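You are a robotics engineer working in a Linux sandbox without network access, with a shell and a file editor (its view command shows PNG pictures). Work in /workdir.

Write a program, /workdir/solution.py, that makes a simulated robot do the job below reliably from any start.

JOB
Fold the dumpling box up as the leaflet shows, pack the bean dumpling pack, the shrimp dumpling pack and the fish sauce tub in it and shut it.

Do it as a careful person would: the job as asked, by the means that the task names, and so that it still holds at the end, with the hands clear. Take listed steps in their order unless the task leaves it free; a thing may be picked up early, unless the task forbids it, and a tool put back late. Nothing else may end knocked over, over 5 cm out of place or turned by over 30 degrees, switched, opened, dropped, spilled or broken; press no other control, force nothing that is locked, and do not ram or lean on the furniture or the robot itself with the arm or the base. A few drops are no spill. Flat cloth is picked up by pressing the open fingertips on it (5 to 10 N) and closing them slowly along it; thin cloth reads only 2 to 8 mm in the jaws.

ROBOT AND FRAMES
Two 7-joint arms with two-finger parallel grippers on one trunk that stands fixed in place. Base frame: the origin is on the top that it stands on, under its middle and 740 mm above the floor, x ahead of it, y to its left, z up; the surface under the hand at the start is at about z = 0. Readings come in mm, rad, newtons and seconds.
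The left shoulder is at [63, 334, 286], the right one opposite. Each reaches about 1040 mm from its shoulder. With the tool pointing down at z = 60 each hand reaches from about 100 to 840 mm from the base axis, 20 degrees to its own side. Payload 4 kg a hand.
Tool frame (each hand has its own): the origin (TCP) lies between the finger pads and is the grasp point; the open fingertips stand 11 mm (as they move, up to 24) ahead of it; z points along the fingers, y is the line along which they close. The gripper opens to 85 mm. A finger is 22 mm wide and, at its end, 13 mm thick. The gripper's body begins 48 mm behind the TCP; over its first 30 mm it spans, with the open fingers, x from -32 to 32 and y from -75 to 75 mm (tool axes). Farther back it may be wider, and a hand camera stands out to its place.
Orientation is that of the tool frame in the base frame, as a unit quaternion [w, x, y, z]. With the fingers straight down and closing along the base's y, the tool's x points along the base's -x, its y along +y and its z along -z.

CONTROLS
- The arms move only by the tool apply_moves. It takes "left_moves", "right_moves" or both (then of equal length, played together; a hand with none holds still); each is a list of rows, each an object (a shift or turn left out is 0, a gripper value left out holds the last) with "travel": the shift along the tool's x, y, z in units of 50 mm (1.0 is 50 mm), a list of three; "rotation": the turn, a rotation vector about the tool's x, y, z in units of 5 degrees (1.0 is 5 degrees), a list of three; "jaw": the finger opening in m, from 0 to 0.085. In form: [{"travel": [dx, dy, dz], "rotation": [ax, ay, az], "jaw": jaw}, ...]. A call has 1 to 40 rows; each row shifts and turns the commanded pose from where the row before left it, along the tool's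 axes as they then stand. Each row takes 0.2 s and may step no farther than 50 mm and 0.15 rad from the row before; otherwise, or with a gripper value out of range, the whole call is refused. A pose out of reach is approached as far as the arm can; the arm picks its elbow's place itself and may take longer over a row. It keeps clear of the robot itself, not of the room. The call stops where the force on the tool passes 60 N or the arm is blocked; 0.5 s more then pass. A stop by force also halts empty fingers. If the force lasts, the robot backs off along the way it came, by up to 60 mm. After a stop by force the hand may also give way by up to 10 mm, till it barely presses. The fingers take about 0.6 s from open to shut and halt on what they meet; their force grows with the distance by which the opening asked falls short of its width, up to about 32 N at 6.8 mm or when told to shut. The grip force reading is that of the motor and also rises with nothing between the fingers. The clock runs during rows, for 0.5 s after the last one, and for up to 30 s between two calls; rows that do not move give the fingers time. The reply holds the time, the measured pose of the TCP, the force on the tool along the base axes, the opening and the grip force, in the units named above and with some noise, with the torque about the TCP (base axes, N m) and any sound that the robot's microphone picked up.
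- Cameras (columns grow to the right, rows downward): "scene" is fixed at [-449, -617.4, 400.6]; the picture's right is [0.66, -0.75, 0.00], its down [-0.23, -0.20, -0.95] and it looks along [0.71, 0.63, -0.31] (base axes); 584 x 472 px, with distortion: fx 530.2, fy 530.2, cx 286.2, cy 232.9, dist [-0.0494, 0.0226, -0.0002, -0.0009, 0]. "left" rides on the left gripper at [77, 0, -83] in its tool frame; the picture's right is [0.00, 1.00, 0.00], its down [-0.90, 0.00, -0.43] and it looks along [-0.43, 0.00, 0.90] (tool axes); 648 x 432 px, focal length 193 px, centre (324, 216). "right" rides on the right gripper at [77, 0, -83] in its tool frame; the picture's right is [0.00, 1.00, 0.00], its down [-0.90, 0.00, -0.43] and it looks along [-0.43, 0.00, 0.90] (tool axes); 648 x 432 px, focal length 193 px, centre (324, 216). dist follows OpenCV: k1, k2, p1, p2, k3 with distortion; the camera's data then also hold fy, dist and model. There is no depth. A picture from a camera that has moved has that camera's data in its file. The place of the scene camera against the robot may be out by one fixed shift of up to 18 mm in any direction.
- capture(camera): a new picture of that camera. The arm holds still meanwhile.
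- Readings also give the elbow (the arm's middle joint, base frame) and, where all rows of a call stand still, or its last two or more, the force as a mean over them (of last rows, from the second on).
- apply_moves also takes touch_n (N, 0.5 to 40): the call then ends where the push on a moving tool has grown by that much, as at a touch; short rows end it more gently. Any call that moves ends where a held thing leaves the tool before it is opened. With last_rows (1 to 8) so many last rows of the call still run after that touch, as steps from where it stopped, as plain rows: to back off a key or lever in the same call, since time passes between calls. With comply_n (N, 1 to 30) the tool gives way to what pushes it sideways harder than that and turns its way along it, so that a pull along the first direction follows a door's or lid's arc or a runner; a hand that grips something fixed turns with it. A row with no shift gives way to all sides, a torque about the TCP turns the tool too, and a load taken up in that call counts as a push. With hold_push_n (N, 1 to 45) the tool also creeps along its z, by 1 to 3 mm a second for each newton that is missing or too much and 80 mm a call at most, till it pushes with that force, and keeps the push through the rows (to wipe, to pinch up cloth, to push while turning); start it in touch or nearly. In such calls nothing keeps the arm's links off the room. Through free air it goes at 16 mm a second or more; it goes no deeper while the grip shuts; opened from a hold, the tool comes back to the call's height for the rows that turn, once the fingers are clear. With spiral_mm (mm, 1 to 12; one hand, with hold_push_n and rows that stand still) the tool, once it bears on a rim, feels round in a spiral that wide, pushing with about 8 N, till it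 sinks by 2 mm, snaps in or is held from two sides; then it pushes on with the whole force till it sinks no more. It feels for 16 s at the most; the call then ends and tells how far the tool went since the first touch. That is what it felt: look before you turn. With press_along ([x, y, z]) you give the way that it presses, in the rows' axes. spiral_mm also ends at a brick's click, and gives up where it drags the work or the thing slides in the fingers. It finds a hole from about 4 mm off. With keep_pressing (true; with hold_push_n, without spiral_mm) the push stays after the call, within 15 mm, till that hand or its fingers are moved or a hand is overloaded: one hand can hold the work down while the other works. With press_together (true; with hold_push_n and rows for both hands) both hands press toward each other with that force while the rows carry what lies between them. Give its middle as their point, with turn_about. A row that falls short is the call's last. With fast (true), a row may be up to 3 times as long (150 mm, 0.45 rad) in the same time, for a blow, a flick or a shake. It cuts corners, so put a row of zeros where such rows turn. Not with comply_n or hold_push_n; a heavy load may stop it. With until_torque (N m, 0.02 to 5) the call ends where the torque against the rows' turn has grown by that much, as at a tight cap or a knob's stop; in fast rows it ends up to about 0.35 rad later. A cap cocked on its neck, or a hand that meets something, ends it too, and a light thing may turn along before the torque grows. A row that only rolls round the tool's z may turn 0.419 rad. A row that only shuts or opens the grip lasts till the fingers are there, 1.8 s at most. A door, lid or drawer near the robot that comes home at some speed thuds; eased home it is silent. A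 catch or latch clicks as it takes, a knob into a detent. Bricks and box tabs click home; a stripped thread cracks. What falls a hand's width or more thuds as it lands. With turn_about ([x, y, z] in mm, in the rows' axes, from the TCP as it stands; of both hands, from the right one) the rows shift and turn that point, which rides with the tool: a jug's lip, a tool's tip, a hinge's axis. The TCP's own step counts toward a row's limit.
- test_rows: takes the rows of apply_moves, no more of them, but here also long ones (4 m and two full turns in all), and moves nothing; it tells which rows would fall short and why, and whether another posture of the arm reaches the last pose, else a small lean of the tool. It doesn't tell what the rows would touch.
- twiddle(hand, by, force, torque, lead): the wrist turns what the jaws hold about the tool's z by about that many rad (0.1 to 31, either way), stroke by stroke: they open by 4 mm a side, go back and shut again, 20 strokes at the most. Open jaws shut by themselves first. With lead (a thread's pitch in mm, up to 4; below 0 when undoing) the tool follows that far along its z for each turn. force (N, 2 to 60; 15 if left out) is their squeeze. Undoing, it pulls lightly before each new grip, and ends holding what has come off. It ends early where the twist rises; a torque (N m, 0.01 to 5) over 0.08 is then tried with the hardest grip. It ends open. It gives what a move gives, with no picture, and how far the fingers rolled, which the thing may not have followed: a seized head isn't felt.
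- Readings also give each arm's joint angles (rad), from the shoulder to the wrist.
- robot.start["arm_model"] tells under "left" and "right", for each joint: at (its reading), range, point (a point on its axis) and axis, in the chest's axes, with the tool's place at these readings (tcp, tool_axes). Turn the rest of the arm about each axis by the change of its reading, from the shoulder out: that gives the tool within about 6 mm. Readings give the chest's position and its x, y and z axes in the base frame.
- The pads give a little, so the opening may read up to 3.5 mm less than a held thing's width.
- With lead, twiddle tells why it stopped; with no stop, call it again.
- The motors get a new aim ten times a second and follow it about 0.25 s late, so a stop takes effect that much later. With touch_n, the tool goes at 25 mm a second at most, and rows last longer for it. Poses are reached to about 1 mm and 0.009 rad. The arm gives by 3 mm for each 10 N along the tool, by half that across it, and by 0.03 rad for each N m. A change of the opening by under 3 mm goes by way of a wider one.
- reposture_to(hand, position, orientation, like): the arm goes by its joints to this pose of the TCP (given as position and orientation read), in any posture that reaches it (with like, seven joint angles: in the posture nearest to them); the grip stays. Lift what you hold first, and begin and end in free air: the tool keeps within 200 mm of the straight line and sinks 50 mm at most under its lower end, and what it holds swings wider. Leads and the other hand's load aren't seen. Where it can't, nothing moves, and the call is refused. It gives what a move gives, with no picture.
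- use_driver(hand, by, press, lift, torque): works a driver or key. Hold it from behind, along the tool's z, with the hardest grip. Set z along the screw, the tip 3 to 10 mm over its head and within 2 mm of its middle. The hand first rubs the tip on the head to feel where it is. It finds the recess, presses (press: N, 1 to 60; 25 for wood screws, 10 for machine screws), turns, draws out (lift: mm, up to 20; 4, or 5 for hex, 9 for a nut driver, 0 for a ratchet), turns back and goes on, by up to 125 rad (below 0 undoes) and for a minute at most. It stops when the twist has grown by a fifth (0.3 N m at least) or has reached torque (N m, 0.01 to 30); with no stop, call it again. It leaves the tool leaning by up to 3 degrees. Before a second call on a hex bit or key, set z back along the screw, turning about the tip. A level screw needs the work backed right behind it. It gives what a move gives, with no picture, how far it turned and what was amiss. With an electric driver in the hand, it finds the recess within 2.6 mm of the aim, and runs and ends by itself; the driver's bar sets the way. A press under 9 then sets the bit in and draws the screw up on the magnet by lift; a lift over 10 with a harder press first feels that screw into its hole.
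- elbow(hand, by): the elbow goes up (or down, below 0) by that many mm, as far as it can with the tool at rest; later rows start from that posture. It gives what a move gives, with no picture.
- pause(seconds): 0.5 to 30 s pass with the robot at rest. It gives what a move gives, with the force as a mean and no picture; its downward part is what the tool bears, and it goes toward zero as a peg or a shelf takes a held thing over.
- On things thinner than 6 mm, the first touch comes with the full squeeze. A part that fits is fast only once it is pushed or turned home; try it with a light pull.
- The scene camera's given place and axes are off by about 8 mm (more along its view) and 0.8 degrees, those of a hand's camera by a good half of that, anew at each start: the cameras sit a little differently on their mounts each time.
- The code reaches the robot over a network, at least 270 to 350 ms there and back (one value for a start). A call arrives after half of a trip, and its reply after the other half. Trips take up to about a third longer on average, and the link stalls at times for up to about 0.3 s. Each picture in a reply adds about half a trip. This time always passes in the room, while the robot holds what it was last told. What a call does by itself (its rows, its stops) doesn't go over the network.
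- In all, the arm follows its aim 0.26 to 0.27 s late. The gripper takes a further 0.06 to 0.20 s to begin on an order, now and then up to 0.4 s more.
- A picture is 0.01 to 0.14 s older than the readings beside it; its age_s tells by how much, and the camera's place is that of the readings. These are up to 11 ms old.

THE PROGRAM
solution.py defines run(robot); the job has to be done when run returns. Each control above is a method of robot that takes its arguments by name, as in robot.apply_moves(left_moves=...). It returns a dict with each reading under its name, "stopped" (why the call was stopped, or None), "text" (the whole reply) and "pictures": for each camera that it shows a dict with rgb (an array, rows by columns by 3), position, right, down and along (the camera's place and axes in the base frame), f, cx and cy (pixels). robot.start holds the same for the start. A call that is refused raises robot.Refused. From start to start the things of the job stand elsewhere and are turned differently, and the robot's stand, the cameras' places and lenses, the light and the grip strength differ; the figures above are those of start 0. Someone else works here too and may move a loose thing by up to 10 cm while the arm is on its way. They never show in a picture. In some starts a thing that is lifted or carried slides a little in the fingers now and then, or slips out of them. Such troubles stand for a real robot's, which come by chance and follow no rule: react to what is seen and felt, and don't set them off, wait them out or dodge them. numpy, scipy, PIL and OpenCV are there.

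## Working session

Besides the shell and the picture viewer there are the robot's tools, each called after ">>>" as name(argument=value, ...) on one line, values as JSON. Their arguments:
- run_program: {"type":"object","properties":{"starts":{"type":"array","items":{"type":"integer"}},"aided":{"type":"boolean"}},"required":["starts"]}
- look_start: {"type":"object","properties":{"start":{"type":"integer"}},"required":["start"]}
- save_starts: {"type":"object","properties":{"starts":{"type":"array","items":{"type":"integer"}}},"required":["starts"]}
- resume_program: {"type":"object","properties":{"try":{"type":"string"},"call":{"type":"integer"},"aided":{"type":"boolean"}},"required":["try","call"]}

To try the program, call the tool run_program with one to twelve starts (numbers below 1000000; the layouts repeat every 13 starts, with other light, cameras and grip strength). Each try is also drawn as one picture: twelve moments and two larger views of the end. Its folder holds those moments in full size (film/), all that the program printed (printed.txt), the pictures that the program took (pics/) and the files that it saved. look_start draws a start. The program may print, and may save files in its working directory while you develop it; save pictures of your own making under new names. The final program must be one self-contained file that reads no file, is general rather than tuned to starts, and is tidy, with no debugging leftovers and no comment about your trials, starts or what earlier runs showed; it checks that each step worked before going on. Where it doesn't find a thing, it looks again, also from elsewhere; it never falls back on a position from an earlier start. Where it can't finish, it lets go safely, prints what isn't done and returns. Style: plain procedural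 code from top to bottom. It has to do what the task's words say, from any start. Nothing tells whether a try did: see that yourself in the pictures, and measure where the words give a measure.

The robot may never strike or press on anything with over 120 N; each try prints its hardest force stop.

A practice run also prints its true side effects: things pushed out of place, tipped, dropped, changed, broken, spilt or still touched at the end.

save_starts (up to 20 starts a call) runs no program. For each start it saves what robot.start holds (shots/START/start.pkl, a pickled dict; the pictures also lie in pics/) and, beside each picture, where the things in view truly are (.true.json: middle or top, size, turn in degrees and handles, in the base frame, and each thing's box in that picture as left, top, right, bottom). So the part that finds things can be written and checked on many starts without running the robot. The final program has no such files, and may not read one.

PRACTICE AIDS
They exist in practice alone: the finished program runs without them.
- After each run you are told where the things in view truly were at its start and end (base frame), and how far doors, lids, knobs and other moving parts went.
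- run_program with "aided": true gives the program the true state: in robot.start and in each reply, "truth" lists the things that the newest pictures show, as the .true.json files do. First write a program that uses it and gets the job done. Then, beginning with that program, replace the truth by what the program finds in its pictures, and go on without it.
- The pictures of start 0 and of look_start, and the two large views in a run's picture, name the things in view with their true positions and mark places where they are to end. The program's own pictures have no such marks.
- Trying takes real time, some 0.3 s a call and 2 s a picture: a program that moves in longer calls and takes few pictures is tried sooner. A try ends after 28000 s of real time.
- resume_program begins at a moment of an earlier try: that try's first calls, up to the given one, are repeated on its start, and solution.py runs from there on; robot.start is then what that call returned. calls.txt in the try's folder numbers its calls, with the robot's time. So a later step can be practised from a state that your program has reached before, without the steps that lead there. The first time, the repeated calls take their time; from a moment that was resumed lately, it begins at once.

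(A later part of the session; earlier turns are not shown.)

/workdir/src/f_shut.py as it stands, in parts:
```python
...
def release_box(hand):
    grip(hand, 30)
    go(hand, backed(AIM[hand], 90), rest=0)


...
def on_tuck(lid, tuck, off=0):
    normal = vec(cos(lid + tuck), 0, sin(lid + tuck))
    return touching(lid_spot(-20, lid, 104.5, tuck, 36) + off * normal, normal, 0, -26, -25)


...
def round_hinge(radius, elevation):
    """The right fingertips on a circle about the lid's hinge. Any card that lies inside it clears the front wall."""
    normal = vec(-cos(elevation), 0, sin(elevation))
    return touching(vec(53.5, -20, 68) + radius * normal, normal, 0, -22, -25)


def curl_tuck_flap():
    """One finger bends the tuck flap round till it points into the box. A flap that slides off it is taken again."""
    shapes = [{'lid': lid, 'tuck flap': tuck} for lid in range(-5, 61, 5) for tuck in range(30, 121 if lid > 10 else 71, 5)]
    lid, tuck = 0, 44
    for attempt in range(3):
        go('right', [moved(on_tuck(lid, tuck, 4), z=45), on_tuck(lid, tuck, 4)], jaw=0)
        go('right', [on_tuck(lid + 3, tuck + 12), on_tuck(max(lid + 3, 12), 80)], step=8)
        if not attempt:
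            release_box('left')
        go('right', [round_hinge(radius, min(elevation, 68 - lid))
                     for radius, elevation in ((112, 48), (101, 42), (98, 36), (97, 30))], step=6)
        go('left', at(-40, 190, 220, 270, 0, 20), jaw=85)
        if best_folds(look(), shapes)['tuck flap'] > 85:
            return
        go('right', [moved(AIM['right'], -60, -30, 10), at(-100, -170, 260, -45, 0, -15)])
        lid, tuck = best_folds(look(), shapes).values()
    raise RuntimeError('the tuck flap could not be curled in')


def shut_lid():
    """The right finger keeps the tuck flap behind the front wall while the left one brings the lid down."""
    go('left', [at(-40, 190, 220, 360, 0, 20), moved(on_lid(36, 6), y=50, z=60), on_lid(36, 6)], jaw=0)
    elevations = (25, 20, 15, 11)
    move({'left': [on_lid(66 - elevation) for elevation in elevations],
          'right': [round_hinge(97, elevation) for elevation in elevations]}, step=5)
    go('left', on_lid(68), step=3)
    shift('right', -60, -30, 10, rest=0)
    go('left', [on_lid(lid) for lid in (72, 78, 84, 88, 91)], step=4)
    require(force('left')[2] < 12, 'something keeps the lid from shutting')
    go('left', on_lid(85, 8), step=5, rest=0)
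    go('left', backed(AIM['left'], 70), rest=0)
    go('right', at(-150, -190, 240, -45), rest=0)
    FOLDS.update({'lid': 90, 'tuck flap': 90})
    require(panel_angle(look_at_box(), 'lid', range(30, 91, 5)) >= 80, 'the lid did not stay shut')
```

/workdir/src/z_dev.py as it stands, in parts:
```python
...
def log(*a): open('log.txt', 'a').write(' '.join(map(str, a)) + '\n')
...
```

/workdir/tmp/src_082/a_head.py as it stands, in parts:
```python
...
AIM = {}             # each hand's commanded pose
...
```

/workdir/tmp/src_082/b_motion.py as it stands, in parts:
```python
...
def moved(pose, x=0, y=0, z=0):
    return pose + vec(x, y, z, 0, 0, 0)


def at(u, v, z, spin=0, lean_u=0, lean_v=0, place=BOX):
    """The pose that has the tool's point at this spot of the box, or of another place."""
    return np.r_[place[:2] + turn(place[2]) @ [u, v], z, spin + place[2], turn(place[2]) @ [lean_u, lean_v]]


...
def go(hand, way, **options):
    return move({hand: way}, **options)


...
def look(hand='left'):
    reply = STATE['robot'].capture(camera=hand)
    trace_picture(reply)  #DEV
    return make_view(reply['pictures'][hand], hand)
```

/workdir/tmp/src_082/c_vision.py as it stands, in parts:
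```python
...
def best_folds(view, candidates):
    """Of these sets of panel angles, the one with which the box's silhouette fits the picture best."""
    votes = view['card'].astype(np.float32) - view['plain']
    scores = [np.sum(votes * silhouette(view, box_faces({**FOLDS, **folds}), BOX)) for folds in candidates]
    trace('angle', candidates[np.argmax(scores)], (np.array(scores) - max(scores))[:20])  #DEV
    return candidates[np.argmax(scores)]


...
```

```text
truly, at the start (base frame, mm): dumpling box middle [168.0, 161.0, 1.0], turned -90.0 degrees; bean dumpling pack middle [183.0, -280.0, 9.0], turned 75.0 degrees; dumpling box inside top [172.0, 161.0, 2.0], turned -90.0 degrees; shrimp dumpling pack middle [122.0, -185.0, 9.0], turned 179.0 degrees; fish sauce tub middle [15.0, -201.0, 9.0], turned -102.0 degrees; leaflet middle [393.0, -228.0, 133.0], turned -89.0 degrees; dumpling box right lid wing middle [342.0, 58.0, 1.0], turned to 0.0 degrees (shut 90.0, open 0.0); dumpling box lid middle [341.0, 161.0, 1.0], turned to -0.0 degrees (shut 90.0, open 0.0); dumpling box right back ear middle [254.0, 54.0, 1.0], turned to 0.0 degrees (shut 90.0, open 0.0); dumpling box tuck flap middle [425.0, 162.0, 1.0], turned to -0.0 degrees (shut 90.0, open 0.0); dumpling box back wall middle [255.0, 161.0, 1.0], turned to -0.0 degrees (shut 90.0, open 0.0); dumpling box right outer wall middle [168.0, 41.0, 1.0], turned to -0.0 degrees (shut 90.0, open 0.0); dumpling box right wall top middle [168.0, 4.0, 1.0], turned to 0.0 degrees (shut 90.0, open 0.0); dumpling box left lid wing middle [342.0, 264.0, 1.0], turned to 0.0 degrees (shut 90.0, open 0.0); dumpling box right inner wall middle [168.0, -32.0, 1.0], turned to 0.0 degrees (shut 90.0, open 0.0);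 dumpling box left back ear middle [253.0, 268.0, 1.0], turned to 0.0 degrees (shut 90.0, open 0.0)
truly, at the end (base frame, mm): dumpling box middle [443.0, 348.0, 1.0], turned -90.0 degrees; bean dumpling pack middle [445.0, 350.0, 11.0], turned 172.0 degrees; dumpling box inside top [447.0, 348.0, 2.0], turned -90.0 degrees; shrimp dumpling pack middle [446.0, 349.0, 28.0], turned -8.0 degrees; fish sauce tub middle [445.0, 349.0, 46.0], turned 102.0 degrees; dumpling box tuck flap middle [417.0, 348.0, 168.0], turned to 43.7 degrees (shut 90.0, open 0.0); dumpling box left lid wing middle [451.0, 422.0, 102.0], turned to 98.9 degrees (shut 90.0, open 0.0); dumpling box left wall top middle [443.0, 432.0, 69.0], turned to 91.3 degrees (shut 90.0, open 0.0); dumpling box right lid wing middle [450.0, 274.0, 102.0], turned to 96.6 degrees (shut 90.0, open 0.0); dumpling box lid middle [473.0, 348.0, 114.0], turned to 32.7 degrees (shut 90.0, open 0.0); dumpling box left outer wall middle [443.0, 434.0, 35.0], turned to 89.6 degrees (shut 90.0, open 0.0); dumpling box left inner wall middle [443.0, 429.0, 35.0], turned to 88.1 degrees (shut 90.0, open 0.0); dumpling box right wall top middle [443.0, 264.0, 69.0], turned to 88.5 degrees (shut 90.0, open 0.0); dumpling box right outer wall middle [443.0, 262.0, 35.0], turned to 89.6 degrees (shut 90.0, open 0.0); dumpling box front wall middle [390.0, 348.0, 35.0], turned to 91.0 degrees (shut 90.0, open 0.0); dumpling box right inner wall middle [443.0, 267.0, 36.0], turned to 90.9 degrees (shut 90.0, open 0.0)
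truly, parts that move: dumpling box right lid wing turns from 90 (shut) to 0 (open) degrees: 0 at the start, 0 to 172 on the way, 96.6 at the end; dumpling box lid turns from 90 (shut) to 0 (open) degrees: -0 at the start, -2.3 to 59.8 on the way, 32.7 at the end; dumpling box right back ear turns from 90 (shut) to 0 (open) degrees: 0 at the start, 0 to 172 on the way, 89.5 at the end; dumpling box tuck flap turns from 90 (shut) to 0 (open) degrees: -0 at the start, -0 to 84.2 on the way, 43.7 at the end; dumpling box back wall turns from 90 (shut) to 0 (open) degrees: -0 at the start, -0.1 to 90.1 on the way, 87.5 at the end; dumpling box right outer wall turns from 90 (shut) to 0 (open) degrees: -0 at the start, -0 to 90.4 on the way, 89.6 at the end; dumpling box right wall top turns from 90 (shut) to 0 (open) degrees: 0 at the start, 0 to 102.9 on the way, 88.5 at the end; dumpling box left lid wing turns from 90 (shut) to 0 (open) degrees: 0 at the start, 0 to 172 on the way, 98.9 at the end
Stopped: the tuck flap could not be curled in. Not done: shut the lid

start 1080: the program ran to its end; ended at 893 s after 370 calls; force stops 0; side effects: none; picture: runs/085_start1080/film.png
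truly, at the start (base frame, mm): dumpling box middle [123.0, 165.0, 1.0], turned -99.0 degrees; bean dumpling pack middle [178.0, -255.0, 9.0], turned 60.0 degrees; dumpling box inside top [127.0, 164.0, 2.0], turned -99.0 degrees; shrimp dumpling pack middle [78.0, -226.0, 9.0], turned 120.0 degrees; fish sauce tub middle [164.0, -104.0, 9.0], turned -105.0 degrees; leaflet middle [355.0, -289.0, 133.0], turned -95.0 degrees; dumpling box tuck flap middle [377.0, 126.0, 1.0], turned to -0.0 degrees (shut 90.0, open 0.0); dumpling box lid middle [295.0, 138.0, 1.0], turned to -0.0 degrees (shut 90.0, open 0.0); dumpling box right lid wing middle [280.0, 36.0, 1.0], turned to 0.0 degrees (shut 90.0, open 0.0); dumpling box left lid wing middle [311.0, 240.0, 1.0], turned to 0.0 degrees (shut 90.0, open 0.0); dumpling box back wall middle [209.0, 151.0, 1.0], turned to -0.0 degrees (shut 90.0, open 0.0); dumpling box right back ear middle [191.0, 46.0, 1.0], turned to 0.0 degrees (shut 90.0, open 0.0); dumpling box left back ear middle [224.0, 258.0, 1.0], turned to 0.0 degrees (shut 90.0, open 0.0); dumpling box right outer wall middle [105.0, 46.0, 1.0], turned to -0.0 degrees (shut 90.0, open 0.0); dumpling box right wall top middle [99.0, 10.0, 1.0], turned to 0.0 degrees (shut 90.0, open 0.0); dumpling box left outer wall middle [141.0, 283.0, 1.0], turned to -0.0 degrees (shut 90.0, open 0.0)
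truly, at the end (base frame, mm): dumpling box left wall top middle [442.0, 431.0, 69.0], turned to 88.8 degrees (shut 90.0, open 0.0); dumpling box lid middle [447.0, 347.0, 69.0], turned to 93.2 degrees (shut 90.0, open 0.0); dumpling box left lid wing middle [446.0, 422.0, 43.0], turned to 96.2 degrees (shut 90.0, open 0.0); dumpling box tuck flap middle [393.0, 347.0, 37.0], turned to 86.2 degrees (shut 90.0, open 0.0); dumpling box front wall middle [389.0, 347.0, 35.0], turned to 91.0 degrees (shut 90.0, open 0.0); dumpling box left inner wall middle [442.0, 428.0, 36.0], turned to 90.6 degrees (shut 90.0, open 0.0); dumpling box left outer wall middle [442.0, 433.0, 35.0], turned to 89.6 degrees (shut 90.0, open 0.0); dumpling box right wall top middle [442.0, 264.0, 69.0], turned to 88.5 degrees (shut 90.0, open 0.0); dumpling box back wall middle [497.0, 347.0, 35.0], turned to 87.2 degrees (shut 90.0, open 0.0); dumpling box right lid wing middle [446.0, 274.0, 43.0], turned to 99.3 degrees (shut 90.0, open 0.0); dumpling box right inner wall middle [442.0, 267.0, 36.0], turned to 90.9 degrees (shut 90.0, open 0.0); dumpling box right outer wall middle [442.0, 261.0, 35.0], turned to 89.6 degrees (shut 90.0, open 0.0)
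truly, parts that move: dumpling box tuck flap turns from 90 (shut) to 0 (open) degrees: -0 at the start, -0 to 113.1 on the way, 86.2 at the end; dumpling box lid turns from 90 (shut) to 0 (open) degrees: -0 at the start, -1.3 to 93.2 on the way, 93.2 at the end; dumpling box right lid wing turns from 90 (shut) to 0 (open) degrees: 0 at the start, 0 to 172 on the way, 99.3 at the end; dumpling box left lid wing turns from 90 (shut) to 0 (open) degrees: 0 at the start, 0 to 172 on the way, 96.2 at the end; dumpling box back wall turns from 90 (shut) to 0 (open) degrees: -0 at the start, -0.1 to 90.1 on the way, 87.2 at the end; dumpling box right back ear turns from 90 (shut) to 0 (open) degrees: 0 at the start, 0 to 172 on the way, 89.5 at the end; dumpling box left back ear turns from 90 (shut) to 0 (open) degrees: 0 at the start, 0 to 172 on the way, 89.5 at the end; dumpling box right outer wall turns from 90 (shut) to 0 (open) degrees: -0 at the start, -0 to 90.4 on the way, 89.6 at the end
The box is folded, packed and shut.

start 1082: the program ran to its end; ended at 902 s after 369 calls; force stops 0; side effects: none; picture: runs/085_start1082/film.png
truly, at the start (base frame, mm): dumpling box middle [93.0, 164.0, 1.0], turned -108.0 degrees; bean dumpling pack middle [168.0, -77.0, 9.0], turned 36.0 degrees; dumpling box inside top [97.0, 163.0, 2.0], turned -108.0 degrees; shrimp dumpling pack middle [79.0, -206.0, 9.0], turned -174.0 degrees; fish sauce tub middle [215.0, 63.0, 11.0], turned 164.0 degrees; leaflet middle [371.0, -208.0, 133.0], turned -92.0 degrees; dumpling box tuck flap middle [337.0, 84.0, 1.0], turned to 0.0 degrees (shut 90.0, open 0.0); dumpling box right lid wing middle [227.0, 12.0, 1.0], turned to 0.0 degrees (shut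 90.0, open 0.0); dumpling box lid middle [258.0, 110.0, 1.0], turned to 0.0 degrees (shut 90.0, open 0.0); dumpling box left lid wing middle [291.0, 208.0, 1.0], turned to 0.0 degrees (shut 90.0, open 0.0); dumpling box right back ear middle [141.0, 36.0, 1.0], turned to 0.0 degrees (shut 90.0, open 0.0); dumpling box back wall middle [176.0, 137.0, 1.0], turned to -0.0 degrees (shut 90.0, open 0.0); dumpling box left back ear middle [208.0, 239.0, 1.0], turned to 0.0 degrees (shut 90.0, open 0.0); dumpling box left inner wall middle [152.0, 347.0, 1.0], turned to 0.0 degrees (shut 90.0, open 0.0); dumpling box right outer wall middle [56.0, 50.0, 1.0], turned to 0.0 degrees (shut 90.0, open 0.0); dumpling box left wall top middle [141.0, 313.0, 1.0], turned to 0.0 degrees (shut 90.0, open 0.0)
truly, at the end (base frame, mm): dumpling box left wall top middle [445.0, 428.0, 69.0], turned to 92.3 degrees (shut 90.0, open 0.0); dumpling box lid middle [447.0, 345.0, 69.0], turned to 90.2 degrees (shut 90.0, open 0.0); dumpling box left lid wing middle [446.0, 418.0, 44.0], turned to 99.1 degrees (shut 90.0, open 0.0); dumpling box tuck flap middle [394.0, 345.0, 38.0], turned to 89.5 degrees (shut 90.0, open 0.0); dumpling box front wall middle [392.0, 345.0, 35.0], turned to 90.1 degrees (shut 90.0, open 0.0); dumpling box left inner wall middle [445.0, 425.0, 35.0], turned to 87.1 degrees (shut 90.0, open 0.0); dumpling box left outer wall middle [445.0, 431.0, 35.0], turned to 89.6 degrees (shut 90.0, open 0.0); dumpling box right wall top middle [446.0, 261.0, 69.0], turned to 89.2 degrees (shut 90.0, open 0.0); dumpling box back wall middle [499.0, 345.0, 35.0], turned to 90.0 degrees (shut 90.0, open 0.0); dumpling box right lid wing middle [446.0, 270.0, 43.0],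 turned to 95.9 degrees (shut 90.0, open 0.0); dumpling box right inner wall middle [446.0, 264.0, 36.0], turned to 90.2 degrees (shut 90.0, open 0.0); dumpling box right outer wall middle [446.0, 259.0, 35.0], turned to 89.6 degrees (shut 90.0, open 0.0); leaflet middle [371.0, -208.0, 133.0], turned -92.0 degrees
truly, parts that move: dumpling box tuck flap turns from 90 (shut) to 0 (open) degrees: 0 at the start, 0 to 111.7 on the way, 89.5 at the end; dumpling box right lid wing turns from 90 (shut) to 0 (open) degrees: 0 at the start, 0 to 172 on the way, 95.9 at the end; dumpling box lid turns from 90 (shut) to 0 (open) degrees: 0 at the start, -1.7 to 90.2 on the way, 90.2 at the end; dumpling box left lid wing turns from 90 (shut) to 0 (open) degrees: 0 at the start, 0 to 172 on the way, 99.1 at the end; dumpling box right back ear turns from 90 (shut) to 0 (open) degrees: 0 at the start, 0 to 172 on the way, 89.5 at the end; dumpling box back wall turns from 90 (shut) to 0 (open) degrees: -0 at the start, -0.1 to 90.1 on the way, 90 at the end; dumpling box left back ear turns from 90 (shut) to 0 (open) degrees: 0 at the start, 0 to 172 on the way, 89.5 at the end; dumpling box left inner wall turns from 90 (shut) to 0 (open) degrees: 0 at the start, 0 to 105.6 on the way, 87.1 at the end
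The box is folded, packed and shut.
```

```bash
cd /workdir; cat > dev/curl.sh <<'E'
for s in "${@:2}"; do echo "== $s"; awk '/MARK.*curl_tuck/{f=1} /MARK.*shut_lid/{f=0} /MARK.*fault/{f=0} f' runs/$1_start$s/log.txt | grep -v release_box | grep -oE '(^#[0-9]+|FUMBLE.*| l=-?[0-9]+| tf=[0-9]+|\| r \[[^]]*\]|F\[[^]]*\]|angle \{[^}]*\})' | tr '\n' ' ' | sed 's/#/\n#/g' | tr -s ' ' | cut -c1-100; done
E
bash dev/curl.sh 085 1072 1076 1077 1083 1080
```

```text
== 1072

#316 l=2 tf=42 | r [ 32.6 -31.2 231. ] F[ 0.4 0.1 -0.3] 
#317 l=19 tf=69 | r [-15. -29.6 199.5] F[ 0.1 -0.3 1. ] FUMBLE curl 4 
#320 l=13 tf=43 | r [-92.1 -30.8 141.8] F[ 0. 0.5 -0.3] 
#321 l=13 tf=43 F[-0.4 0.5 0.7] 
#322 angle {'lid': 10, 'tuck flap': 50} 
#323 l=13 tf=43 | r [-100.3 -169.3 260.9] F[-0.2 -0.5 0.5] 
#324 angle {'lid': 10, 'tuck flap': 50} 
#325 l=13 tf=43 | r [ 3.1 -28.7 223.3] F[-0.2 0.1 -0.5] 
#326 l=25 tf=56 | r [-16. -30.2 198. ] F[-0.3 0. 0.8] 
#327 l=56 tf=72 | r [-54.5 -29.2 145.3] F[-9.2 -3.2 6.7] 
#328 l=56 tf=72 F[ 0.1 -0.1 -0. ] 
#329 angle {'lid': 55, 'tuck flap': 70} 
#330 l=30 tf=43 | r [-100.9 -170.7 261.5] F[ 0.1 -0.5 0.5] 
#331 angle {'lid': 30, 'tuck flap': 40} 
#332 l=30 tf=43 | r [-37.7 -29. 206.4] F[ 0. 0.2 -0.3] 
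#333 l=46 tf=57 | r [-48.9 -29.9 167.2] F[-0.6 0.1 0.7] 
#334 l=56 tf=69 | r [-54.3 -28.6 145.5] F[-10. -4.2 6.9] 
#335 l=56 tf=69 F[-0.1 -0.2 -0.1] 
#336 angle {'lid': 55, 'tuck flap': 70} 
#337 l=31 tf=43 | r [ -99.9 -171.2 259.2] F[-0.2 -0.3 0.5] 
#338 angle {'lid': 30, 'tuck flap': 40} 
== 1076

#337 l=2 tf=43 | r [ 32.3 -29.4 230.4] F[ 0.4 -0. -0. ] 
#338 l=19 tf=68 | r [-15.9 -30.4 199.1] F[-0.1 -0.4 1.6] FUMBLE curl 6 
#341 l=26 tf=43 | r [-145.9 -30.3 128. ] F[-0.1 0. -0. ] 
#342 l=26 tf=43 F[0.1 0.7 0.9] 
#343 angle {'lid': 25, 'tuck flap': 45} 
#344 l=26 tf=43 | r [ -98.8 -170.1 261.4] F[-0.3 -0.5 0.5] 
#345 angle {'lid': 25, 'tuck flap': 45} 
#346 l=26 tf=43 | r [-29.4 -29.6 207.6] F[ 0.2 0. -0.5] 
#347 l=41 tf=52 | r [-42.9 -29.2 175.2] F[-0.4 0.3 0.9] 
#348 l=57 tf=59 | r [-53.7 -28.9 145.3] F[-8.3 -3.4 5.8] 
#349 l=57 tf=59 F[ 0.4 -0.2 0. ] 
#350 angle {'lid': 55, 'tuck flap': 60} 
#351 l=31 tf=43 | r [ -98.4 -170.1 261.1] F[0.1 0.2 0.4] 
#352 angle {'lid': 30, 'tuck flap': 40} 
#353 l=31 tf=43 | r [-36.9 -30.2 206.1] F[ 0.1 -0.1 -0.3] 
#354 l=45 tf=54 | r [-50.7 -29.2 167.9] F[-0.6 0.5 0.7] 
#355 l=56 tf=75 | r [-55.1 -29. 143.8] F[-9.3 -3.3 6.5] 
#356 l=56 tf=75 F[ 0.4 -0.2 -0.4] 
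#357 angle {'lid': 55, 'tuck flap': 75} 
#358 l=31 tf=43 | r [ -99.8 -170.2 259.3] F[-0.2 -0. 0.1] 
#359 angle {'lid': 30, 'tuck flap': 40} 
== 1077

#325 l=2 tf=43 | r [ 31.5 -30.2 230.5] F[ 0.1 0.3 -0.1] 
#326 l=19 tf=70 | r [-14.5 -29.7 198.7] F[ 0. -0.4 1.2] FUMBLE curl 6 
#329 l=25 tf=43 | r [-144.9 -28.4 128.2] F[-0.1 -0. 0. ] 
#330 l=25 tf=43 F[-0.1 0.3 0.6] 
#331 angle {'lid': 25, 'tuck flap': 40} 
#332 l=25 tf=43 | r [-100.8 -169.4 260.3] F[ 0.1 -0.5 0.6] 
#333 angle {'lid': 25, 'tuck flap': 40} 
#334 l=25 tf=43 | r [-23.6 -30.5 214. ] F[ 0.1 -0.1 -0.2] 
#335 l=40 tf=56 | r [-42.9 -29.3 176. ] F[-0.4 0. 0.6] 
#336 l=55 tf=71 | r [-54.1 -28.8 146.1] F[-8.5 -3.4 6.3] 
#337 l=55 tf=71 F[ 0.2 -0.1 0.2] 
#338 angle {'lid': 55, 'tuck flap': 70} 
#339 l=30 tf=43 | r [-101.4 -169.7 259.9] F[-0.1 -0.5 0.4] 
#340 angle {'lid': 30, 'tuck flap': 40} 
#341 l=30 tf=43 | r [-36.6 -30.1 207.1] F[ 0.1 0.1 -0.1] 
#342 l=44 tf=59 | r [-50.1 -30.1 167.3] F[-0.3 0.2 0.7] 
#343 l=53 tf=98 | r [-52.4 -29.2 145.2] F[-7.2 -2.7 5.5] 
#344 l=53 tf=100 F[-0.2 0.3 0.1] 
#345 angle {'lid': 50, 'tuck flap': 100} 
== 1083

#319 l=2 tf=42 | r [ 29.3 -29.5 229.9] F[-0.1 -0.1 -0.3] 
#320 l=19 tf=66 | r [-14.1 -28.7 199.5] F[ 0.4 -0.1 1.1] FUMBLE curl 4 
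#323 l=13 tf=43 | r [-93.2 -28.8 142.3] F[ 0.1 0.1 -0.1] 
#324 l=13 tf=43 F[-0.1 0.5 0.7] 
#325 angle {'lid': 15, 'tuck flap': 35} 
#326 l=13 tf=43 | r [-100.2 -170. 260.8] F[ 0. -0.1 0.4] 
#327 angle {'lid': 15, 'tuck flap': 35} 
#328 l=13 tf=43 | r [ 0.4 -30.2 224.2] F[ 0.6 0.1 -0.3] 
#329 l=25 tf=66 | r [-25.4 -29.8 191. ] F[-0.7 -0.1 1.2] 
#330 l=51 tf=103 | r [-52.1 -29.1 144. ] F[-4.1 -0.2 3.9] 
#331 l=51 tf=103 F[ 0.1 0.4 -0.2] 
#332 angle {'lid': 50, 'tuck flap': 105} 
== 1080

#337 l=3 tf=42 | r [ 31.2 -29.5 230.2] F[-0.1 0.3 -0.2] 
#338 l=20 tf=70 | r [-14.2 -29.9 199.1] F[ 0.4 -0.9 1.1] 
#341 l=52 tf=110 | r [-51.4 -29.6 141.9] F[-3.5 -0.4 3.1] 
#342 l=52 tf=110 F[0.3 0.4 0.6] 
#343 angle {'lid': 50, 'tuck flap': 110} 
```

```bash
cd /workdir && python3 - <<'E'
p='src/f_shut.py'; s=open(p).read()
a=s.index("def curl_tuck_flap"); b=s.index("def shut_lid")
s=s[:a]+'''def curl_tuck_flap():
    """One finger bends the tuck flap round till it points into the box. A flap that slides off it is taken again.

    The lid gives way meanwhile, the more so once it has been bent, and the finger goes with it.
    """
    shapes = [{'lid': lid, 'tuck flap': tuck} for lid in range(-5, 61, 5) for tuck in range(30, 121 if lid > 10 else 71, 5)]
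    lid, tuck = 0, 44
    for attempt, give in enumerate((12, 18, 18)):
        go('right', [moved(on_tuck(lid, tuck, 4), z=45), on_tuck(lid, tuck, 4)], jaw=0)
        go('right', [on_tuck(lid + give - 9, tuck + 12), on_tuck(lid + give, 80)], step=8)
        if not attempt:
            release_box('left')
        go('right', [round_hinge(radius, min(elevation, 71 - lid - give))
                     for radius, elevation in ((112, 48), (101, 42), (98, 36), (97, 30))], step=6)
        go('left', at(-40, 190, 220, 270, 0, 20), jaw=85)
        if best_folds(look(), shapes)['tuck flap'] > 85:
            return
        go('right', [moved(AIM['right'], -60, -30, 10), at(-100, -170, 260, -45, 0, -15)])
        lid, tuck = best_folds(look(), shapes).values()
    raise RuntimeError('the tuck flap could not be curled in')


'''+s[b:]
open(p,'w').write(s)
E
python3 dev/mkdrop.py "{1072:['curl4'],1084:['curl4'],1076:['curl6'],1085:['curl6'],1086:['curl6'],1079:['curl46'],1087:['curl3'],1088:['curl5']}"
```

```text
(no output)
```

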